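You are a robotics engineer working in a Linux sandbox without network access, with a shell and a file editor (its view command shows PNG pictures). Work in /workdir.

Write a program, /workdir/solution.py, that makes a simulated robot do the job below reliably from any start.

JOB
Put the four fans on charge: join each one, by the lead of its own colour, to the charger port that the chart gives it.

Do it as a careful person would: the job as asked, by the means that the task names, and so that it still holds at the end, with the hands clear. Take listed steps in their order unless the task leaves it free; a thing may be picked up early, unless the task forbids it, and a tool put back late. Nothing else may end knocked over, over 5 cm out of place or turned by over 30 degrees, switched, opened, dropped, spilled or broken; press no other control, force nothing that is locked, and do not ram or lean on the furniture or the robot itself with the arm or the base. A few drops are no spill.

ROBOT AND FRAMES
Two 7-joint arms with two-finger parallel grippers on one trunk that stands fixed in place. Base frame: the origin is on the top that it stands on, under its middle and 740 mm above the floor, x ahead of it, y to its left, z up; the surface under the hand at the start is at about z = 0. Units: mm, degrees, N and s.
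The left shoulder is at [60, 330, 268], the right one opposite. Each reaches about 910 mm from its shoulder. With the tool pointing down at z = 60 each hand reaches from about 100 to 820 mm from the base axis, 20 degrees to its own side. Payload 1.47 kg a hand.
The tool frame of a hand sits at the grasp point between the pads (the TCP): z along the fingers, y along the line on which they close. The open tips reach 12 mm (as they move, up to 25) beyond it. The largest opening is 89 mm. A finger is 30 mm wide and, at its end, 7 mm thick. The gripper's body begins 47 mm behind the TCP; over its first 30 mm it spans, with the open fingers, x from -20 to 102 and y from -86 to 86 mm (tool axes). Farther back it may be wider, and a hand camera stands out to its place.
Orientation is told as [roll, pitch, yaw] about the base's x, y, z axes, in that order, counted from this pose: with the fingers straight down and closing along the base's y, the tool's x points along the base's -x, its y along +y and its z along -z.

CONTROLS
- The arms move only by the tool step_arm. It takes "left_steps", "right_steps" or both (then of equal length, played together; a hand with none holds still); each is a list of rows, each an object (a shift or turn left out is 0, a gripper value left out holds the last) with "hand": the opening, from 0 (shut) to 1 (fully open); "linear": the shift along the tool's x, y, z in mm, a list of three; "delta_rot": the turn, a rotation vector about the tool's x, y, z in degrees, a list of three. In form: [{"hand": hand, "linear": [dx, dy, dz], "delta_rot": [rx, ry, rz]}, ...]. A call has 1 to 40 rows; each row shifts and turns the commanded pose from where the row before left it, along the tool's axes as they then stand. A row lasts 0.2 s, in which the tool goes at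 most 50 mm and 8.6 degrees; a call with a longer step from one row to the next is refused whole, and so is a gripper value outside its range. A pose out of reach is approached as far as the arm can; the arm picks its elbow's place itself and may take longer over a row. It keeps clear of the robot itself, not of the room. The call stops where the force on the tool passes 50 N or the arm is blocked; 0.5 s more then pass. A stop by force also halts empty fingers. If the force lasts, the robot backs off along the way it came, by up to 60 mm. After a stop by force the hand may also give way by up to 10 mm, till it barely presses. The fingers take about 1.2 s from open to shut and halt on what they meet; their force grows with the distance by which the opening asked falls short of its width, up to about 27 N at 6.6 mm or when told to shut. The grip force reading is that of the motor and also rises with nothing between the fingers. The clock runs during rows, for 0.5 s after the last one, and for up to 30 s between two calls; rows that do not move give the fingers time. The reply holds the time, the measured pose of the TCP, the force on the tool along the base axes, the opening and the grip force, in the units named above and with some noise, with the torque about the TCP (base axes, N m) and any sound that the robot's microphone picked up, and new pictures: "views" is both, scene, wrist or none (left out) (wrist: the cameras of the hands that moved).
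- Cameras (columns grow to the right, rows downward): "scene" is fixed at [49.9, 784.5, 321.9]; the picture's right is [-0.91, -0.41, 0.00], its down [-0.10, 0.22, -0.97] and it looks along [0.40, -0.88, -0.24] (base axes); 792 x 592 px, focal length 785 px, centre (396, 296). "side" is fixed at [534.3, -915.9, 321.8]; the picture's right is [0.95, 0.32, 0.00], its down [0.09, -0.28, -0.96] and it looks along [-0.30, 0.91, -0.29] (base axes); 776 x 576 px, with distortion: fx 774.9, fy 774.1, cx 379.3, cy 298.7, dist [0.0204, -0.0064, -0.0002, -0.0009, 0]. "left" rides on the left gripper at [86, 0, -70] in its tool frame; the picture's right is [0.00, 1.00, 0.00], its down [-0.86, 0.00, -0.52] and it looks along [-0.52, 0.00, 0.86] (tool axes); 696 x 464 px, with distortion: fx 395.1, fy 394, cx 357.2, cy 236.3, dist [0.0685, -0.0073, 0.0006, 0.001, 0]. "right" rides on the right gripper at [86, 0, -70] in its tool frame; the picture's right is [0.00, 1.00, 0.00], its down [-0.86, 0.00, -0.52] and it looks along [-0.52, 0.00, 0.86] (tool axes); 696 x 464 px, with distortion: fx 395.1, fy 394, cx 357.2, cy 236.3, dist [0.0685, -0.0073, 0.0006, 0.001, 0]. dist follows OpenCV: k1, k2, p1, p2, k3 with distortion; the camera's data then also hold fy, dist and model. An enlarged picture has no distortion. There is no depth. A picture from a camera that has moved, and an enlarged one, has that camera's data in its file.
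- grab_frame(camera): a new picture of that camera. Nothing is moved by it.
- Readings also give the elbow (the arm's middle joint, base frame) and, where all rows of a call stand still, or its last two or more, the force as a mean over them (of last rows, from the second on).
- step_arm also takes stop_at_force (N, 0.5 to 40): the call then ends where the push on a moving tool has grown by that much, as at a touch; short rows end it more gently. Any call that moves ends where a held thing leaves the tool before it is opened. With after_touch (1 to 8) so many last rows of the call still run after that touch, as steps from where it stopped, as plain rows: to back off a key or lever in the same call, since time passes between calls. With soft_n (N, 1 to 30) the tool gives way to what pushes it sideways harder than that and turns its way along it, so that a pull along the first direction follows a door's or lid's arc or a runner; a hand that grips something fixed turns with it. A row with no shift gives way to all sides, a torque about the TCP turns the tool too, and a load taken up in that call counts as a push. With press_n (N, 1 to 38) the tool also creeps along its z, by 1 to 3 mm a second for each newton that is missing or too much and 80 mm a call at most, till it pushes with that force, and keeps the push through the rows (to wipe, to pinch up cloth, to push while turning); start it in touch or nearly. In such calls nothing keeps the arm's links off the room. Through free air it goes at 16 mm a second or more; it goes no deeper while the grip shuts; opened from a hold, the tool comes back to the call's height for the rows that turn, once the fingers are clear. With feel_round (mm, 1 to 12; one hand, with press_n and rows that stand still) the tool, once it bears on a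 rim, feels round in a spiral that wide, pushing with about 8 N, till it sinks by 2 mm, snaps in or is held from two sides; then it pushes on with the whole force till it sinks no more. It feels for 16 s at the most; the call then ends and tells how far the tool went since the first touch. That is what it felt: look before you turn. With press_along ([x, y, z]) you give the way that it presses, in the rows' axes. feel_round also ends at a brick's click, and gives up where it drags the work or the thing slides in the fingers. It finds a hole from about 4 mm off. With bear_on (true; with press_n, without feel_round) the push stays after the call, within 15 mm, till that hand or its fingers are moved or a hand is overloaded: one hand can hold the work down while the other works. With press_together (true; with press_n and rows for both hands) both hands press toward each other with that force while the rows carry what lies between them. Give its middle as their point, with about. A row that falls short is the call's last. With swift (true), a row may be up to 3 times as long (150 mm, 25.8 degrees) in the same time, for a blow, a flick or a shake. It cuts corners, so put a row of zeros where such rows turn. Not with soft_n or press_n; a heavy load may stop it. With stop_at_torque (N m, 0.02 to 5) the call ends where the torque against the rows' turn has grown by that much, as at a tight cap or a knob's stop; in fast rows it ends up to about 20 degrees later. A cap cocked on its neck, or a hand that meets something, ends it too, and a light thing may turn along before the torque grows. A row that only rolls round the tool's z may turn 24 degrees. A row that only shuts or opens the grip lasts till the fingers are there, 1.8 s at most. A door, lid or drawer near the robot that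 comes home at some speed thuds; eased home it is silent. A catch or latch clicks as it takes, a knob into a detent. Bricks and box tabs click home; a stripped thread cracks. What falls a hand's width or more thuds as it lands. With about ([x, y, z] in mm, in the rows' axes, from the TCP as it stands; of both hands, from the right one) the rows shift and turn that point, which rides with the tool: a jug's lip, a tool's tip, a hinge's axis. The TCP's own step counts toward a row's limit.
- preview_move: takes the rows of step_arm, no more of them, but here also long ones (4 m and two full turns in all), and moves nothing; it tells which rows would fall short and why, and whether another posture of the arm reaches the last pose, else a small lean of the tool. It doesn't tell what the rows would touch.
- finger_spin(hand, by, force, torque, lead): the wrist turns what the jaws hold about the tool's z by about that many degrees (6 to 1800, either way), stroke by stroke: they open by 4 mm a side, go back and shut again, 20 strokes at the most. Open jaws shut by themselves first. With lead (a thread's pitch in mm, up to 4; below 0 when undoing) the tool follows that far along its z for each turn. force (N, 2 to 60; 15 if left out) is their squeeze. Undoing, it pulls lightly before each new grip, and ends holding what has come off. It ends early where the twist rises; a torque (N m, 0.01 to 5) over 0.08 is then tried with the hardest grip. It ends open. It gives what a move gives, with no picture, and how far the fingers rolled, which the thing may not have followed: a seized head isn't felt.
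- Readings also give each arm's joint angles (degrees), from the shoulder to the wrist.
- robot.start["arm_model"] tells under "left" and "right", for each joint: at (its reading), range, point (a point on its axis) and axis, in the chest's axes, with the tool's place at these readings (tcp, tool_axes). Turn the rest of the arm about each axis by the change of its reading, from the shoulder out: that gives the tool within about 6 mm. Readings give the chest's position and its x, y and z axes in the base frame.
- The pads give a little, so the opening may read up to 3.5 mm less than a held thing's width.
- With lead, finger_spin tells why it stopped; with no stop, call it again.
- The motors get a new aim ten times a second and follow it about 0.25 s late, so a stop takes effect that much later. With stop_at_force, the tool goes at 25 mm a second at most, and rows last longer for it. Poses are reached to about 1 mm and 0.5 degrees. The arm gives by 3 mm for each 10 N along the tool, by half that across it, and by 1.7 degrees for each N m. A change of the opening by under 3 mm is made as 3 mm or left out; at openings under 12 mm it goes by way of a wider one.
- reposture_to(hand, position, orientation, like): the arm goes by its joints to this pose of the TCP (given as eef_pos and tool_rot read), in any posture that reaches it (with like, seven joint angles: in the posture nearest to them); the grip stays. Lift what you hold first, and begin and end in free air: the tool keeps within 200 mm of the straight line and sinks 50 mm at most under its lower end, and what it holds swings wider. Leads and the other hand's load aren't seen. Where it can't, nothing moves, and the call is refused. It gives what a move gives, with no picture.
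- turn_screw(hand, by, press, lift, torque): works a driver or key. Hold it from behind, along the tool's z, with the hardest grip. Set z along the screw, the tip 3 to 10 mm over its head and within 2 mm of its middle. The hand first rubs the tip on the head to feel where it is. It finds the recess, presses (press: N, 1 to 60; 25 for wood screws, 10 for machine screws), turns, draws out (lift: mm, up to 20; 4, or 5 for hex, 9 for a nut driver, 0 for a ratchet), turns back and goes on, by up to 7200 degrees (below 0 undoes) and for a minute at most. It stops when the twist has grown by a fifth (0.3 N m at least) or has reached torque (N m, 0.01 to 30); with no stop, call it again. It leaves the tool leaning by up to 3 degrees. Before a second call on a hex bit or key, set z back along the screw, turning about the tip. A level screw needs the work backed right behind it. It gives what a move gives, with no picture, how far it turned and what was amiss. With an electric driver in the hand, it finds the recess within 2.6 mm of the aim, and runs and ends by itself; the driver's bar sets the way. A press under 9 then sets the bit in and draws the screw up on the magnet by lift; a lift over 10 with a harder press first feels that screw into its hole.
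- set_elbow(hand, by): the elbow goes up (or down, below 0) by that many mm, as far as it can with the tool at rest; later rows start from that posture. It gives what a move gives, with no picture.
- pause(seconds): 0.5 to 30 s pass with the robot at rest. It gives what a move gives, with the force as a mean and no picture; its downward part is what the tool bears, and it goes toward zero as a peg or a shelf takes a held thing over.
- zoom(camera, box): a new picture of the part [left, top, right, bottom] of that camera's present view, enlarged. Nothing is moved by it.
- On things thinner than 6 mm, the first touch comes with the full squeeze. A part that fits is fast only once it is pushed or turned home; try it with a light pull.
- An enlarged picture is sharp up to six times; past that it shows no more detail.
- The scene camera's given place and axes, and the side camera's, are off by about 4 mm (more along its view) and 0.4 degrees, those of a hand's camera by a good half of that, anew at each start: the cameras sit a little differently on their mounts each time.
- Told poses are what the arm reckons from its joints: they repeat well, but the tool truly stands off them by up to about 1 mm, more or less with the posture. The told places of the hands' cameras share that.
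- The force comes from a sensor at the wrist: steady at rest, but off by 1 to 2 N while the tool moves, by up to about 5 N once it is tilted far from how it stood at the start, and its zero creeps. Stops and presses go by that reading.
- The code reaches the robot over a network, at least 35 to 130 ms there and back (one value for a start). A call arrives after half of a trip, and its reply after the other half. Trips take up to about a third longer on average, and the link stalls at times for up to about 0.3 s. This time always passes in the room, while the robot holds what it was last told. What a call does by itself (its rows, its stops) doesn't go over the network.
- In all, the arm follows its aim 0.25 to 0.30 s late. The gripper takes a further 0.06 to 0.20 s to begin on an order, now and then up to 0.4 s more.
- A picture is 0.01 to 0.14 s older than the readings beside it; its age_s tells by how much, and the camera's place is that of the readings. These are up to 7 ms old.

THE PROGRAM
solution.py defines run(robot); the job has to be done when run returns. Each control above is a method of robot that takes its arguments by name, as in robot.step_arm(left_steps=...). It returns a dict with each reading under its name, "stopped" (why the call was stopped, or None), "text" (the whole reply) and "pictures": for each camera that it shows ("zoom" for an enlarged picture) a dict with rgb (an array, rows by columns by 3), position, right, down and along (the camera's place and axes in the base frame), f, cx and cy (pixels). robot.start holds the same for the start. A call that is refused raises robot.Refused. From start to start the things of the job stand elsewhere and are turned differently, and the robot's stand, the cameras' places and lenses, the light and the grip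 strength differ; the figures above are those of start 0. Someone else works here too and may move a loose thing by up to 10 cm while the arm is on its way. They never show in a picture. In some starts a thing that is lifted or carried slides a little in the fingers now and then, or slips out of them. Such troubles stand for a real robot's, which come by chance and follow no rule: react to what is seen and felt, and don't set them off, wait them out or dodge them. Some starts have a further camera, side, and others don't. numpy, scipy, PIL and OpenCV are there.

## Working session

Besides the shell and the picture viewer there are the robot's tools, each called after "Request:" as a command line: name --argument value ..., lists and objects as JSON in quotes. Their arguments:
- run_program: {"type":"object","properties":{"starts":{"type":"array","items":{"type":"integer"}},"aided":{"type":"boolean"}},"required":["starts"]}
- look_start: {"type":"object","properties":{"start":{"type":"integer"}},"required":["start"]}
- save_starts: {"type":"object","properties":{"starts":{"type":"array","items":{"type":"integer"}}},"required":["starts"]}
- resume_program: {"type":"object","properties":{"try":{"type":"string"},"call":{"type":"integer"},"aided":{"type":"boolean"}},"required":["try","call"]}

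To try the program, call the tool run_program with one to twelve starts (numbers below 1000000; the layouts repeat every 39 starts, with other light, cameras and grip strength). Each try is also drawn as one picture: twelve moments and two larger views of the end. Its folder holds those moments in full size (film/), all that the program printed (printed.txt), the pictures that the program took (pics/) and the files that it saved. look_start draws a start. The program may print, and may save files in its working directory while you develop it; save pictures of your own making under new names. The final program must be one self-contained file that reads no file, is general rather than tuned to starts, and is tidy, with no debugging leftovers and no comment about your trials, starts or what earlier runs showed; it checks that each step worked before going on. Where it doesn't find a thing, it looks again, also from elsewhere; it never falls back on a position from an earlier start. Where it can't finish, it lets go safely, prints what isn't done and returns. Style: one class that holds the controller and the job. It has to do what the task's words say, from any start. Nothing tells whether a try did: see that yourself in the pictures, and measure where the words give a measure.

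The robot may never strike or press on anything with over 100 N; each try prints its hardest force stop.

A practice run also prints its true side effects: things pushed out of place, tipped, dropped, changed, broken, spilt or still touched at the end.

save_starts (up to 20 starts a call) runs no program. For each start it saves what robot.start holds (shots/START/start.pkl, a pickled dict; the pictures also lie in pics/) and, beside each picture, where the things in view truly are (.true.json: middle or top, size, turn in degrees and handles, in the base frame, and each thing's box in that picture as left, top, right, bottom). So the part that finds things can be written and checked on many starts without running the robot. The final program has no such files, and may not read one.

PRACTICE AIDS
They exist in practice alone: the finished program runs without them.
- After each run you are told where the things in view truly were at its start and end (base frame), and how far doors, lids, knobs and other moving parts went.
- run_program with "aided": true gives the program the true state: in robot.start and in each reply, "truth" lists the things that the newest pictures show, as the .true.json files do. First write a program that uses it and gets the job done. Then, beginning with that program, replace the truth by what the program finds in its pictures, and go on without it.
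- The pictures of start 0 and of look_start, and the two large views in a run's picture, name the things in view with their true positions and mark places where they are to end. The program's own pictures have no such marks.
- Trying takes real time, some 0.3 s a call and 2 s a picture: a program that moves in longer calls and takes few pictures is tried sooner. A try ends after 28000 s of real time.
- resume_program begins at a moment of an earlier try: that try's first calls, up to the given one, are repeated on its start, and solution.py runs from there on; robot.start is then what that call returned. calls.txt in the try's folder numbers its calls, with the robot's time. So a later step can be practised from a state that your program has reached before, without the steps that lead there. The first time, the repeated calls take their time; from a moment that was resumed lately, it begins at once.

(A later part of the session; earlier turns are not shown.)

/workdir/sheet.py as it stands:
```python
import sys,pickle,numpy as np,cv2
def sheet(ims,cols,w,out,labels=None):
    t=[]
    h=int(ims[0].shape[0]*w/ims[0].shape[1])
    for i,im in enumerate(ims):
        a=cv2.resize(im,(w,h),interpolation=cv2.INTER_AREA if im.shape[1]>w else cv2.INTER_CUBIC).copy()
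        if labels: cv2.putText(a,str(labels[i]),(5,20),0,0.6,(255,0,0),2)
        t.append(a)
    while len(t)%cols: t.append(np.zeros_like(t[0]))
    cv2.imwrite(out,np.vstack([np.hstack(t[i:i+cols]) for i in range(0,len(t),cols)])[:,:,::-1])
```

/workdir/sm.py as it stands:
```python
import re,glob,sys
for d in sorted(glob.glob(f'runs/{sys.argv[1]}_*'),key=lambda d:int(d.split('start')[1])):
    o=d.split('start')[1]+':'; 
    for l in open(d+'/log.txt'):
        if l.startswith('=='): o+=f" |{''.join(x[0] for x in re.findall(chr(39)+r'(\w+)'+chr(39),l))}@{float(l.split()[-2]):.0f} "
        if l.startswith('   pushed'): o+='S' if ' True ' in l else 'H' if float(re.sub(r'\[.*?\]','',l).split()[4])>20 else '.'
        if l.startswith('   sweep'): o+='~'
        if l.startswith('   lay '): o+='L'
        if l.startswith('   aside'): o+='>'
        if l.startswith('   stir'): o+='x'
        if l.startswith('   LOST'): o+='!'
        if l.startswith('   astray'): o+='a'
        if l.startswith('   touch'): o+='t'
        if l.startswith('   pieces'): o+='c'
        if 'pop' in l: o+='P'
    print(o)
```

Request:
run_program --starts '[42,55,60,43,46,48,51,53,54,56,58,59]' --aided true

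```text
start 42: the program ran to its end; ended at 1893 s after 1407 calls; force stops 0; side effects: none; picture: runs/022_start42/film.png
truly, at the start (base frame, mm): pink charging lead middle [349.0, 504.0, 2.0]; large pink plug middle [218.0, 487.0, 5.0], turned -72.0 degrees; small pink plug middle [233.0, 441.0, 5.0], turned -72.0 degrees; teal charging lead middle [343.0, 351.0, 2.0]; large teal plug middle [211.0, 335.0, 5.0], turned -73.0 degrees; small teal plug middle [227.0, 290.0, 5.0], turned -73.0 degrees; yellow charging lead middle [499.0, -245.0, 2.0]; large yellow plug middle [366.0, -239.0, 5.0], turned -82.0 degrees; small yellow plug middle [374.0, -287.0, 5.0], turned -82.0 degrees; blue charging lead middle [260.0, -259.0, 2.0]; large blue plug middle [146.0, -191.0, 5.0], turned -111.0 degrees; small blue plug middle [131.0, -236.0, 5.0], turned -111.0 degrees; blue hand fan middle [442.0, -109.0, 31.0], turned -90.0 degrees; yellow hand fan middle [442.0, -3.0, 31.0], turned -90.0 degrees; pink hand fan middle [442.0, 209.0, 31.0], turned -90.0 degrees; teal hand fan middle [442.0, 103.0, 31.0], turned -90.0 degrees
truly, at the end (base frame, mm): pink charging lead middle [352.0, 104.0, 67.0]; large pink plug middle [272.0, 104.0, 45.0], turned 90.0 degrees; small pink plug middle [431.0, 208.0, 58.0], turned 89.0 degrees; teal charging lead middle [394.0, 150.0, 67.0]; large teal plug middle [272.0, 140.0, 45.0], turned 90.0 degrees; small teal plug middle [430.0, 102.0, 58.0], turned 91.0 degrees; yellow charging lead middle [315.0, -33.0, 49.0]; large yellow plug middle [271.0, -41.0, 46.0], turned 90.0 degrees; small yellow plug middle [432.0, -3.0, 58.0], turned 91.0 degrees; blue charging lead middle [365.0, -32.0,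 61.0]; large blue plug middle [272.0, 32.0, 45.0], turned 89.0 degrees; small blue plug middle [431.0, -110.0, 58.0], turned -91.0 degrees
All four fans are on charge.
[('ts', ['it did not find its way in']), ('ys', ['its own lead kept falling on its socket'])]

start 55: the program ran to its end; ended at 1900 s after 1186 calls; force stops 0; side effects: cr blue lead c is still touched; picture: runs/022_start55/film.png
truly, at the start (base frame, mm): pink charging lead middle [327.0, 310.0, 2.0]; large pink plug middle [224.0, 393.0, 5.0], turned -118.0 degrees; small pink plug middle [202.0, 350.0, 5.0], turned -118.0 degrees; teal charging lead middle [275.0, 216.0, 2.0]; large teal plug middle [171.0, 282.0, 5.0], turned -128.0 degrees; small teal plug middle [143.0, 244.0, 5.0], turned -128.0 degrees; yellow charging lead middle [92.0, -207.0, 2.0]; large yellow plug middle [-38.0, -182.0, 5.0], turned -55.0 degrees; small yellow plug middle [-9.0, -221.0, 5.0], turned -55.0 degrees; blue charging lead middle [347.0, -484.0, 2.0]; large blue plug middle [236.0, -410.0, 5.0], turned -113.0 degrees; small blue plug middle [219.0, -455.0, 5.0], turned -113.0 degrees; port chart middle [515.0, -28.0, 133.0], turned -91.0 degrees; teal hand fan middle [292.0, 3.0, 31.0], turned -90.0 degrees; pink hand fan middle [292.0, 109.0, 31.0], turned -90.0 degrees; yellow hand fan middle [292.0, -103.0, 31.0], turned -90.0 degrees
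truly, at the end (base frame, mm): pink charging lead middle [213.0, 10.0, 54.0]; large pink plug middle [122.0, 5.0, 45.0], turned 90.0 degrees; small pink plug middle [282.0, 106.0, 59.0], turned 91.0 degrees; teal charging lead middle [213.0, 33.0, 48.0]; large teal plug middle [122.0, 41.0, 45.0], turned 90.0 degrees; small teal plug middle [281.0, 2.0, 58.0], turned 91.0 degrees; yellow charging lead middle [159.0, -137.0, 36.0]; large yellow plug middle [123.0, -140.0, 45.0], turned 90.0 degrees; small yellow plug middle [163.0, -202.0, 7.0], turned 38.0 degrees; blue charging lead middle [267.0, -227.0, 51.0]; large blue plug middle [214.0, -390.0, 5.0], turned 158.0 degrees; small blue plug middle [282.0, -209.0, 72.0], turned 90.0 degrees; blue hand fan middle [292.0, -209.0, 31.0], turned -90.0 degrees; yellow hand fan middle [292.0, -103.0, 31.0], turned -90.0 degrees; teal hand fan middle [291.0, 3.0, 31.0], turned -90.0 degrees; port chart middle [515.0, -28.0, 133.0], turned -91.0 degrees
TIMEOUT [('tl', True, ['no hand can take i', 'it came out again']), ('yl', True, ['its socket could n', 'it came out again']), ('ys', False, ['it was not found', 'no hand can take i', 'it was not found', 'no hand can take i']), ('bl', False, []), ('bs', False, [])]

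start 60: the program ran to its end; ended at 1901 s after 1313 calls; force stops 0; side effects: none; picture: runs/022_start60/film.png
truly, at the start (base frame, mm): pink charging lead middle [194.0, 424.0, 2.0]; large pink plug middle [67.0, 460.0, 5.0], turned -96.0 degrees; small pink plug middle [63.0, 413.0, 5.0], turned -96.0 degrees; teal charging lead middle [251.0, 284.0, 2.0]; large teal plug middle [153.0, 288.0, 5.0], turned -125.0 degrees; small teal plug middle [126.0, 248.0, 5.0], turned -125.0 degrees; yellow charging lead middle [158.0, -159.0, 3.0]; large yellow plug middle [36.0, -146.0, 5.0], turned -84.0 degrees; small yellow plug middle [42.0, -194.0, 5.0], turned -84.0 degrees; blue charging lead middle [250.0, -226.0, 2.0]; large blue plug middle [121.0, -198.0, 5.0], turned -92.0 degrees; small blue plug middle [120.0, -246.0, 5.0], turned -92.0 degrees; blue hand fan middle [342.0, -109.0, 31.0], turned -90.0 degrees; port chart middle [569.0, 36.0, 133.0], turned -89.0 degrees; yellow hand fan middle [342.0, -3.0, 31.0], turned -90.0 degrees; pink hand fan middle [342.0, 209.0, 31.0], turned -90.0 degrees
truly, at the end (base frame, mm): pink charging lead middle [256.0, 95.0, 55.0]; large pink plug middle [171.0, 104.0, 45.0], turned -90.0 degrees; small pink plug middle [330.0, 209.0, 58.0], turned 91.0 degrees; teal charging lead middle [221.0, 130.0, 61.0]; large teal plug middle [172.0, 140.0, 46.0], turned 90.0 degrees; small teal plug middle [331.0, 104.0, 58.0], turned 90.0 degrees; yellow charging lead middle [258.0, -94.0, 59.0]; large yellow plug middle [172.0, -41.0, 45.0], turned -90.0 degrees; small yellow plug middle [331.0, -4.0, 58.0], turned -90.0 degrees; blue charging lead middle [222.0, -71.0, 64.0]; large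 blue plug middle [172.0, 32.0, 45.0], turned -90.0 degrees; small blue plug middle [330.0, -109.0, 58.0], turned 90.0 degrees; yellow hand fan middle [341.0, -4.0, 31.0], turned -90.0 degrees; blue hand fan middle [340.0, -109.0, 31.0], turned -90.0 degrees; teal hand fan middle [341.0, 103.0, 31.0], turned -90.0 degrees; pink hand fan middle [340.0, 209.0, 31.0], turned -90.0 degrees
TIMEOUT [('pl', True, ['no hand can take i', 'it came out again']), ('ps', True, ['no hand can take i', 'it came out again']), ('tl', True, ['no hand can take i', 'no hand can take i', 'something lay in t', 'its socket could n', 'it came out again']), ('bs', True, ['no hand can take i', 'its own lead kept ', 'it came out again'])]

start 43: the program ran to its end; ended at 1038 s after 739 calls; force stops 0; side effects: none; picture: runs/022_start43/film.png
truly, at the start (base frame, mm): pink charging lead middle [392.0, 456.0, 2.0]; large pink plug middle [260.0, 452.0, 5.0], turned -78.0 degrees; small pink plug middle [271.0, 405.0, 5.0], turned -78.0 degrees; teal charging lead middle [432.0, 341.0, 2.0]; large teal plug middle [300.0, 353.0, 5.0], turned -85.0 degrees; small teal plug middle [306.0, 305.0, 5.0], turned -85.0 degrees; yellow charging lead middle [368.0, -194.0, 2.0]; large yellow plug middle [249.0, -133.0, 5.0], turned -74.0 degrees; small yellow plug middle [263.0, -179.0, 5.0], turned -74.0 degrees; blue charging lead middle [345.0, -342.0, 2.0]; large blue plug middle [213.0, -351.0, 5.0], turned -75.0 degrees; small blue plug middle [226.0, -397.0, 5.0], turned -75.0 degrees; pink hand fan middle [442.0, 209.0, 31.0], turned -90.0 degrees; teal hand fan middle [442.0, 103.0, 31.0], turned -90.0 degrees; blue hand fan middle [442.0, -109.0, 31.0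], turned -90.0 degrees; yellow hand fan middle [442.0, -3.0, 31.0], turned -90.0 degrees
truly, at the end (base frame, mm): pink charging lead middle [386.0, 99.0, 63.0]; large pink plug middle [272.0, 104.0, 45.0], turned 91.0 degrees; small pink plug middle [432.0, 208.0, 58.0], turned 92.0 degrees; teal charging lead middle [399.0, 163.0, 74.0]; large teal plug middle [273.0, 140.0, 45.0], turned 90.0 degrees; small teal plug middle [431.0, 103.0, 58.0], turned -88.0 degrees; yellow charging lead middle [335.0, 44.0, 51.0]; large yellow plug middle [272.0, -40.0, 45.0], turned 90.0 degrees; small yellow plug middle [432.0, -3.0, 58.0], turned 91.0 degrees; blue charging lead middle [354.0, -40.0, 39.0]; large blue plug middle [271.0, 32.0, 45.0], turned 90.0 degrees; small blue plug middle [430.0, -109.0, 58.0], turned -91.0 degrees
All four fans are on charge.
[('bs', ['its socket was not where it had been'])]

start 46: the program ran to its end; ended at 1003 s after 734 calls; force stops 0; side effects: none; picture: runs/022_start46/film.png
truly, at the start (base frame, mm): pink charging lead middle [486.0, 437.0, 2.0]; large pink plug middle [362.0, 485.0, 5.0], turned -101.0 degrees; small pink plug middle [354.0, 438.0, 5.0], turned -101.0 degrees; teal charging lead middle [299.0, 331.0, 2.0]; large teal plug middle [183.0, 381.0, 5.0], turned -113.0 degrees; small teal plug middle [165.0, 336.0, 5.0], turned -113.0 degrees; yellow charging lead middle [301.0, -222.0, 2.0]; large yellow plug middle [168.0, -225.0, 5.0], turned -78.0 degrees; small yellow plug middle [179.0, -272.0, 5.0], turned -78.0 degrees; blue charging lead middle [410.0, -292.0, 2.0]; large blue plug middle [278.0, -278.0, 5.0], turned -86.0 degrees; small blue plug middle [283.0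, -325.0, 5.0], turned -86.0 degrees; blue hand fan middle [442.0, -109.0, 31.0], turned -90.0 degrees; pink hand fan middle [442.0, 209.0, 31.0], turned -90.0 degrees; yellow hand fan middle [442.0, -3.0, 31.0], turned -90.0 degrees; teal hand fan middle [442.0, 103.0, 31.0], turned -90.0 degrees
truly, at the end (base frame, mm): pink charging lead middle [376.0, 101.0, 52.0]; large pink plug middle [272.0, 104.0, 45.0], turned 91.0 degrees; small pink plug middle [431.0, 208.0, 59.0], turned 92.0 degrees; teal charging lead middle [343.0, 138.0, 63.0]; large teal plug middle [272.0, 140.0, 45.0], turned 90.0 degrees; small teal plug middle [431.0, 103.0, 58.0], turned -89.0 degrees; yellow charging lead middle [386.0, -65.0, 69.0]; large yellow plug middle [272.0, -40.0, 45.0], turned 90.0 degrees; small yellow plug middle [431.0, -4.0, 58.0], turned -90.0 degrees; blue charging lead middle [344.0, -76.0, 69.0]; large blue plug middle [272.0, 31.0, 45.0], turned 90.0 degrees; small blue plug middle [431.0, -109.0, 58.0], turned 88.0 degrees
All four fans are on charge.
[('bl', ['its own lead kept falling on its socket'])]

start 48: the program ran to its end; ended at 25 s after 20 calls; force stops 0; side effects: none; picture: runs/022_start48/film.png
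truly, at the start (base frame, mm): pink charging lead middle [271.0, 501.0, 2.0]; large pink plug middle [147.0, 456.0, 5.0], turned -59.0 degrees; small pink plug middle [172.0, 415.0, 5.0], turned -59.0 degrees; teal charging lead middle [387.0, 385.0, 2.0]; large teal plug middle [270.0, 436.0, 5.0], turned -113.0 degrees; small teal plug middle [253.0, 392.0, 5.0], turned -113.0 degrees; yellow charging lead middle [357.0, -168.0, 2.0]; large yellow plug middle [238.0, -111.0, 5.0], turned -105.0 degrees; small yellow plug middle [226.0, -157.0, 5.0], turned -105.0 degrees; blue charging lead middle [400.0, -315.0, 2.0]; large blue plug middle [268.0, -309.0, 5.0], turned -82.0 degrees; small blue plug middle [275.0, -356.0, 5.0], turned -82.0 degrees; blue hand fan middle [442.0, -59.0, 31.0], turned -90.0 degrees; pink hand fan middle [442.0, 259.0, 31.0], turned -90.0 degrees; yellow hand fan middle [442.0, 47.0, 31.0], turned -90.0 degrees; teal hand fan middle [442.0, 153.0, 31.0], turned -90.0 degrees
truly, at the end (base frame, mm): pink charging lead middle [271.0, 501.0, 2.0]; large pink plug middle [147.0, 456.0, 5.0], turned -59.0 degrees; small pink plug middle [172.0, 415.0, 5.0], turned -59.0 degrees; teal charging lead middle [387.0, 385.0, 2.0]; large teal plug middle [270.0, 436.0, 5.0], turned -113.0 degrees; small teal plug middle [253.0, 392.0, 5.0], turned -113.0 degrees; yellow charging lead middle [357.0, -168.0, 2.0]; large yellow plug middle [238.0, -111.0, 5.0], turned -105.0 degrees; small yellow plug middle [226.0, -157.0, 5.0], turned -105.0 degrees; blue charging lead middle [400.0, -315.0, 2.0]; large blue plug middle [268.0, -309.0, 5.0], turned -82.0 degrees; small blue plug middle [275.0, -356.0, 5.0], turned -82.0 degrees; pink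 hand fan middle [442.0, 259.0, 31.0], turned -90.0 degrees
Stopped: the right camera's place could not be checked.
Not done: the large pink plug is not in its socket; it was not tried.
Not done: the small pink plug is not in its socket; it was not tried.
Not done: the large teal plug is not in its socket; it was not tried.
Not done: the small teal plug is not in its socket; it was not tried.
Not done: the large yellow plug is not in its socket; it was not tried.
Not done: the small yellow plug is not in its socket; it was not tried.
Not done: the large blue plug is not in its socket; it was not tried.
Not done: the small blue plug is not in its socket; it was not tried.
[]

start 51: the program ran to its end; ended at 1571 s after 1120 calls; force stops 0; side effects: none; picture: runs/022_start51/film.png
truly, at the start (base frame, mm): pink charging lead middle [371.0, 560.0, 2.0]; large pink plug middle [238.0, 551.0, 5.0], turned -76.0 degrees; small pink plug middle [252.0, 504.0, 5.0], turned -76.0 degrees; teal charging lead middle [359.0, 358.0, 2.0]; large teal plug middle [253.0, 414.0, 5.0], turned -127.0 degrees; small teal plug middle [225.0, 375.0, 5.0], turned -127.0 degrees; yellow charging lead middle [268.0, -116.0, 2.0]; large yellow plug middle [169.0, -26.0, 5.0], turned -111.0 degrees; small yellow plug middle [152.0, -72.0, 5.0], turned -111.0 degrees; blue charging lead middle [446.0, -201.0, 2.0]; large blue plug middle [327.0, -259.0, 5.0], turned -54.0 degrees; small blue plug middle [357.0, -297.0, 5.0], turned -54.0 degrees; pink hand fan middle [442.0, 259.0, 31.0], turned -90.0 degrees; teal hand fan middle [442.0, 153.0, 31.0], turned -90.0 degrees; blue hand fan middle [442.0, -59.0, 31.0], turned -90.0 degrees; yellow hand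 fan middle [442.0, 47.0, 31.0], turned -90.0 degrees
truly, at the end (base frame, mm): pink charging lead middle [375.0, 145.0, 61.0]; large pink plug middle [272.0, 154.0, 45.0], turned 91.0 degrees; small pink plug middle [431.0, 259.0, 58.0], turned 90.0 degrees; teal charging lead middle [366.0, 245.0, 65.0]; large teal plug middle [272.0, 190.0, 45.0], turned 89.0 degrees; small teal plug middle [432.0, 152.0, 58.0], turned -90.0 degrees; yellow charging lead middle [379.0, 2.0, 70.0]; large yellow plug middle [272.0, 10.0, 45.0], turned 90.0 degrees; small yellow plug middle [431.0, 46.0, 58.0], turned -89.0 degrees; blue charging lead middle [368.0, 4.0, 68.0]; large blue plug middle [272.0, 82.0, 45.0], turned -90.0 degrees; small blue plug middle [430.0, -59.0, 58.0], turned 89.0 degrees; pink hand fan middle [441.0, 259.0, 31.0], turned -90.0 degrees
All four fans are on charge.
[('tl', ['its own lead kept falling on its socket']), ('bs', ['something lay on its socket'])]

start 53: the program ran to its end; ended at 1311 s after 911 calls; force stops 0; side effects: none; picture: runs/022_start53/film.png
truly, at the start (base frame, mm): pink charging lead middle [306.0, 253.0, 2.0]; large pink plug middle [192.0, 277.0, 5.0], turned -116.0 degrees; small pink plug middle [172.0, 233.0, 5.0], turned -116.0 degrees; teal charging lead middle [314.0, 172.0, 2.0]; large teal plug middle [216.0, 175.0, 5.0], turned -124.0 degrees; small teal plug middle [190.0, 134.0, 5.0], turned -124.0 degrees; yellow charging lead middle [291.0, -302.0, 2.0]; large yellow plug middle [155.0, -306.0, 5.0], turned -63.0 degrees; small yellow plug middle [178.0, -348.0, 5.0], turned -63.0 degrees; blue charging lead middle [465.0, -439.0, 2.0]; large blue plug middle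 [342.0, -390.0, 5.0], turned -101.0 degrees; small blue plug middle [334.0, -437.0, 5.0], turned -101.0 degrees; blue hand fan middle [442.0, -209.0, 31.0], turned -90.0 degrees; pink hand fan middle [442.0, 109.0, 31.0], turned -90.0 degrees; teal hand fan middle [442.0, 3.0, 31.0], turned -90.0 degrees; yellow hand fan middle [442.0, -103.0, 31.0], turned -90.0 degrees
truly, at the end (base frame, mm): pink charging lead middle [341.0, 117.0, 52.0]; large pink plug middle [272.0, 4.0, 45.0], turned -91.0 degrees; small pink plug middle [430.0, 109.0, 58.0], turned -90.0 degrees; teal charging lead middle [342.0, 50.0, 47.0]; large teal plug middle [272.0, 40.0, 45.0], turned 91.0 degrees; small teal plug middle [431.0, 3.0, 58.0], turned -89.0 degrees; yellow charging lead middle [369.0, -112.0, 47.0]; large yellow plug middle [272.0, -140.0, 45.0], turned -90.0 degrees; small yellow plug middle [431.0, -103.0, 58.0], turned -89.0 degrees; blue charging lead middle [343.0, -103.0, 64.0]; large blue plug middle [272.0, -68.0, 45.0], turned -90.0 degrees; small blue plug middle [430.0, -209.0, 58.0], turned 89.0 degrees
All four fans are on charge.
[('bs', ['its own lead kept falling on its socket'])]

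start 54: the program ran to its end; ended at 900 s after 692 calls; force stops 0; side effects: none; picture: runs/022_start54/film.png
truly, at the start (base frame, mm): pink charging lead middle [470.0, 355.0, 2.0]; large pink plug middle [360.0, 428.0, 5.0], turned -113.0 degrees; small pink plug middle [342.0, 383.0, 5.0], turned -113.0 degrees; teal charging lead middle [512.0, 264.0, 2.0]; large teal plug middle [395.0, 321.0, 5.0], turned -111.0 degrees; small teal plug middle [379.0, 276.0, 5.0], turned -111.0 degrees; yellow charging lead middle [339.0, -249.0, 2.0]; large yellow plug middle [230.0, -173.0, 5.0], turned -114.0 degrees; small yellow plug middle [212.0, -218.0, 5.0], turned -114.0 degrees; blue charging lead middle [359.0, -377.0, 2.0]; large blue plug middle [228.0, -356.0, 5.0], turned -88.0 degrees; small blue plug middle [230.0, -404.0, 5.0], turned -88.0 degrees; blue hand fan middle [442.0, -159.0, 31.0], turned -90.0 degrees; yellow hand fan middle [442.0, -53.0, 31.0], turned -90.0 degrees; pink hand fan middle [442.0, 159.0, 31.0], turned -90.0 degrees; teal hand fan middle [442.0, 53.0, 31.0], turned -90.0 degrees
truly, at the end (base frame, mm): pink charging lead middle [337.0, 136.0, 58.0]; large pink plug middle [273.0, 54.0, 46.0], turned -90.0 degrees; small pink plug middle [431.0, 159.0, 58.0], turned 89.0 degrees; teal charging lead middle [357.0, 84.0, 46.0]; large teal plug middle [272.0, 90.0, 45.0], turned 90.0 degrees; small teal plug middle [432.0, 53.0, 58.0], turned 90.0 degrees; yellow charging lead middle [370.0, -63.0, 55.0]; large yellow plug middle [272.0, -90.0, 45.0], turned -90.0 degrees; small yellow plug middle [431.0, -54.0, 58.0], turned -90.0 degrees; blue charging lead middle [301.0, -78.0, 61.0];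 large blue plug middle [272.0, -18.0, 45.0], turned 89.0 degrees; small blue plug middle [431.0, -159.0, 60.0], turned 90.0 degrees
Not done: the small blue plug is caught in its socket short of home.
[]

start 56: the program ran to its end; ended at 1244 s after 867 calls; force stops 0; side effects: none; picture: runs/022_start56/film.png
truly, at the start (base frame, mm): pink charging lead middle [248.0, 257.0, 2.0]; large pink plug middle [145.0, 250.0, 5.0], turned -115.0 degrees; small pink plug middle [126.0, 206.0, 5.0], turned -115.0 degrees; teal charging lead middle [382.0, 196.0, 2.0]; large teal plug middle [267.0, 231.0, 5.0], turned -116.0 degrees; small teal plug middle [247.0, 187.0, 5.0], turned -116.0 degrees; yellow charging lead middle [314.0, -319.0, 2.0]; large yellow plug middle [178.0, -311.0, 5.0], turned -73.0 degrees; small yellow plug middle [193.0, -356.0, 5.0], turned -73.0 degrees; blue charging lead middle [465.0, -391.0, 2.0]; large blue plug middle [333.0, -390.0, 5.0], turned -80.0 degrees; small blue plug middle [343.0, -437.0, 5.0], turned -80.0 degrees; blue hand fan middle [442.0, -209.0, 31.0], turned -90.0 degrees; yellow hand fan middle [442.0, -103.0, 31.0], turned -90.0 degrees; pink hand fan middle [442.0, 109.0, 31.0], turned -90.0 degrees; teal hand fan middle [442.0, 3.0, 31.0], turned -90.0 degrees
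truly, at the end (base frame, mm): pink charging lead middle [330.0, 113.0, 54.0]; large pink plug middle [272.0, 5.0, 45.0], turned -90.0 degrees; small pink plug middle [432.0, 110.0, 58.0], turned -89.0 degrees; teal charging lead middle [324.0, -42.0, 65.0]; large teal plug middle [272.0, 40.0, 45.0], turned 91.0 degrees; small teal plug middle [431.0, 3.0, 58.0], turned 89.0 degrees; yellow charging lead middle [360.0, -114.0, 49.0]; large yellow plug middle [272.0, -140.0, 45.0], turned -91.0 degrees; small yellow plug middle [431.0, -103.0, 58.0], turned -89.0 degrees; blue charging lead middle [368.0, -146.0, 60.0]; large blue plug middle [272.0, -65.0, 46.0], turned -90.0 degrees; small blue plug middle [432.0, -209.0, 58.0], turned 87.0 degrees
All four fans are on charge.
[('ts', ['its own lead kept falling on its socket'])]

start 58: the program ran to its end; ended at 995 s after 723 calls; force stops 0; side effects: none; picture: runs/022_start58/film.png
truly, at the start (base frame, mm): pink charging lead middle [484.0, 467.0, 2.0]; large pink plug middle [353.0, 449.0, 5.0], turned -72.0 degrees; small pink plug middle [369.0, 404.0, 5.0], turned -72.0 degrees; teal charging lead middle [419.0, 298.0, 2.0]; large teal plug middle [303.0, 333.0, 5.0], turned -115.0 degrees; small teal plug middle [283.0, 289.0, 5.0], turned -115.0 degrees; yellow charging lead middle [267.0, -236.0, 2.0]; large yellow plug middle [144.0, -187.0, 5.0], turned -101.0 degrees; small yellow plug middle [136.0, -235.0, 5.0], turned -101.0 degrees; blue charging lead middle [399.0, -359.0, 2.0]; large blue plug middle [267.0, -341.0, 5.0], turned -87.0 degrees; small blue plug middle [271.0, -389.0, 5.0], turned -87.0 degrees; blue hand fan middle [442.0, -109.0, 31.0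], turned -90.0 degrees; yellow hand fan middle [442.0, -3.0, 31.0], turned -90.0 degrees; port chart middle [671.0, 50.0, 133.0], turned -90.0 degrees; pink hand fan middle [442.0, 209.0, 31.0], turned -90.0 degrees
truly, at the end (base frame, mm): pink charging lead middle [384.0, 161.0, 64.0]; large pink plug middle [273.0, 104.0, 45.0], turned 90.0 degrees; small pink plug middle [430.0, 209.0, 58.0], turned 90.0 degrees; teal charging lead middle [391.0, 160.0, 63.0]; large teal plug middle [271.0, 140.0, 45.0], turned -90.0 degrees; small teal plug middle [430.0, 103.0, 58.0], turned 90.0 degrees; yellow charging lead middle [361.0, 1.0, 57.0]; large yellow plug middle [273.0, -40.0, 45.0], turned 90.0 degrees; small yellow plug middle [431.0, -3.0, 58.0], turned -90.0 degrees; blue charging lead middle [297.0, -31.0, 62.0]; large blue plug middle [272.0, 32.0, 45.0], turned 89.0 degrees; small blue plug middle [431.0, -109.0, 58.0], turned 90.0 degrees
All four fans are on charge.
[('ts', ['no hand can take it where it lies'])]

start 59: the program ran to its end; ended at 961 s after 720 calls; force stops 0; side effects: none; picture: runs/022_start59/film.png
truly, at the start (base frame, mm): pink charging lead middle [498.0, 293.0, 2.0]; large pink plug middle [411.0, 393.0, 5.0], turned -128.0 degrees; small pink plug middle [382.0, 355.0, 5.0], turned -128.0 degrees; teal charging lead middle [304.0, 248.0, 2.0]; large teal plug middle [188.0, 184.0, 5.0], turned -51.0 degrees; small teal plug middle [219.0, 148.0, 5.0], turned -51.0 degrees; yellow charging lead middle [304.0, -207.0, 2.0]; large yellow plug middle [190.0, -154.0, 5.0], turned -59.0 degrees; small yellow plug middle [215.0, -194.0, 5.0], turned -59.0 degrees; blue charging lead middle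 [270.0, -420.0, 2.0]; large blue plug middle [164.0, -342.0, 5.0], turned -116.0 degrees; small blue plug middle [144.0, -385.0, 5.0], turned -116.0 degrees; blue hand fan middle [442.0, -159.0, 31.0], turned -90.0 degrees; yellow hand fan middle [442.0, -53.0, 31.0], turned -90.0 degrees; pink hand fan middle [442.0, 159.0, 31.0], turned -90.0 degrees; teal hand fan middle [442.0, 53.0, 31.0], turned -90.0 degrees
truly, at the end (base frame, mm): pink charging lead middle [381.0, 122.0, 77.0]; large pink plug middle [272.0, 55.0, 45.0], turned -90.0 degrees; small pink plug middle [432.0, 159.0, 58.0], turned 90.0 degrees; teal charging lead middle [357.0, 88.0, 45.0]; large teal plug middle [273.0, 90.0, 45.0], turned 90.0 degrees; small teal plug middle [431.0, 54.0, 58.0], turned -88.0 degrees; yellow charging lead middle [345.0, -13.0, 64.0]; large yellow plug middle [272.0, -90.0, 46.0], turned 90.0 degrees; small yellow plug middle [431.0, -53.0, 58.0], turned 92.0 degrees; blue charging lead middle [375.0, -81.0, 64.0]; large blue plug middle [272.0, -18.0, 45.0], turned 90.0 degrees; small blue plug middle [431.0, -160.0, 58.0], turned -90.0 degrees
All four fans are on charge.
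[]
```

```bash
cd /workdir; python sm.py 022 2>&1; cat runs/022_start48/log.txt | cut -c1-150; cat > a_.py <<'EOF'
from lv import *
from sheet import sheet
fs=sorted(glob.glob('runs/022_start48/pics/*.png'))
print(fs)
fs=[f for f in fs if 'right' in f or 'left' in f]
sheet([cv2.imread(f)[:,:,::-1] for f in fs],4,420,'v/o.png',[f[-14:] for f in fs])
EOF
python a_.py
```

```text
42: |ps@26 t..S |pl@164 tS |ts@248 t....H~~.....H~~...........L |ts@975 tS |tl@1081 tS |ys@1175 t>>>x>L |ys@1396 t>>S |yl@1570 tS |bs@1665 tS |bl@1763 tS
43: |ps@29 tS |pl@132 t>S |ts@232 tS |tl@320 t>>>S |ys@457 tS |yl@563 tS |bs@653 tL |bs@757 tS |bl@879 t..S
46: |ps@39 t.S |pl@164 tS |ys@247 tS |yl@344 tS |ts@419 tS |tl@510 tS |bs@589 tS |bl@691 t>>>>L |bl@856 t..S
48:
51: |ps@30 tS |pl@137 tS |ts@219 tS |tl@313 t>>>L |tl@453 tS |ys@534 tS |yl@636 tS |bs@733 tH~~>>...H~~...H~~.HL |bs@1292 tS |bl@1407 t>>S
53: |ys@37 tS |yl@139 tS |ts@223 tS |tl@326 t>S |ps@435 tS |pl@539 tS |bs@617 t>>>>L |bs@864 t>>>>..S |bl@1131 t~~S
54: |ys@38 tS |yl@138 tS |ts@232 t>S |tl@362 tS |ps@455 tS |pl@550 tS |bs@642 tH |bl@779 tS
55: |ps@52 tS |pl@174 t>S |ts@287 t>>>>.S |tl@551 tL |tl@606 t>>>S |ys@763 cttt |ys@940 cttt |ys@1073 ctt |ys@1240 acaaaaaaaaaaaaatt |yl@1552 taaaL |yl@1720 t>S |bs@1833 t
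56: |ys@36 tS |yl@137 tS |ts@219 t>>>>L |ts@449 tS |tl@546 tS |ps@629 tS |pl@734 tS |bs@814 tS |bl@916 t~~>>.~~~~S
58: |ps@44 tS |pl@161 t>S |ys@267 tS |yl@369 tS |ts@456 tL |ts@514 t>S |tl@649 tS |bs@738 t..S |bl@867 tS
59: |ys@42 tS |yl@152 tS |ts@244 t.S |tl@357 t..S |ps@469 t..S |pl@605 t...S |bs@723 tS |bl@817 t>S
60: |ps@48 ctL |ps@141 t.~~S |pl@306 cttL |pl@378 t..........S |ts@608 tS |tl@719 ctttL |tl@805 tcttL |tl@899 ttL |tl@965 taaaL |ys@1040 tS |yl@1140 tS |bs@1217 tL |bs@1275 t~~>>>>L |bs@1558 tS |bl@1658 tS |tl@1739 t>S
      at 1 right 1.8 [ 328. -361.  334.] [  18.  -37.  -16.  129.  -10.   94. -116.] 0.0 [-0.3  0.  -0.6]
      at 2 right 3.6 [ 300. -500.  350.] [   7.  -42.  -28.  128.  -18.   91. -104.] 0.0 [ 0.1  0.2 -0.2]
      at 3 left 4.9 [371. 384. 336.] [  84.  -43.  -63.  107.  -27.  117. -152.] 1.0 [0.2 0.5 0.5]
      at 4 left 5.9 [366. 400. 346.] [  87.  -39.  -70.  101.  -24.  123. -156.] 1.0 [0.2 0.1 1. ]
      pic 6 left cam [329.767, 400.2, 449.821] [[0.001467, 0.999999, -0.000127], [0.999997, -0.001468, -0.001824], [-0.001824, -0.000125, -0.999998]]
mount left [ 86.9    0.76 -72.94] [-24.44 -24.25  87.72] [0.93 1.   1.05]
      at 7 left 9.0 [311. 483. 349.] [  64.  -69.  -44.  119.  -41.  120. -157.] 1.0 [-0.1  0.1  0.4]
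      at 8 left 9.9 [300. 500. 350.] [  60.  -74.  -40.  123.  -45.  118. -158.] 2.0 [-0.5  0.1  0.1]
      at 9 right 13.3 [ 363. -407.  346.] [  96.  -62.  -60.  101.  -33.  131. -131.] 1.0 [-0.6 -0.8  0.1]
      at 10 right 14.3 [ 368. -400.  345.] [ 102.  -63.  -62.   97.  -34.  136. -134.] 1.0 [-0.6 -0.4 -0.2]
      pic 12 right cam [329.506, -400.4, 449.869] [[0.001178, 0.999999, 0.001249], [0.999989, -0.001184, 0.004465], [0.004466, 0.001243, -0.999989]]
      at 13 right 16.9 [ 288. -480.  345.] [  77.  -60.  -56.  108.  -34.  136. -151.] 1.0 [-0.4 -0.2 -0.4]
      pic 15 right cam [249.307, -480.766, 450.069] [[-0.000567, 0.999999, 0.001241], [0.99999, 0.000561, 0.004467], [0.004466, 0.001243, -0.999989]]
      at 16 right 20.0 [ 368. -250.  345.] [  89.  -17.  -68.  103.   -3.  113. -155.] 1.0 [-0.9 -0.7 -0.3]
      pic 18 right cam [329.206, -250.255, 450.07] [[-0.00062, 0.999999, 0.001254], [0.999999, 0.000618, 0.001475], [0.001474, 0.001255, -0.999998]]
      at 19 right 23.6 [ 311. -458.  349.] [  36.  -46.  -40.  122.  -22.  102. -103.] 0.0 [-0.2  0.3 -0.1]
      at 20 right 24.7 [ 300. -500.  350.] [ 26. -51. -36. 127. -27.  97. -93.] 0.0 [0.2 0.1 0. ]
['runs/022_start48/pics/000_left.png', 'runs/022_start48/pics/000_right.png', 'runs/022_start48/pics/000_scene.png', 'runs/022_start48/pics/000_side.png', 'runs/022_start48/pics/007_left.png', 'runs/022_start48/pics/014_right.png', 'runs/022_start48/pics/017_right.png', 'runs/022_start48/pics/021_right.png']
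```

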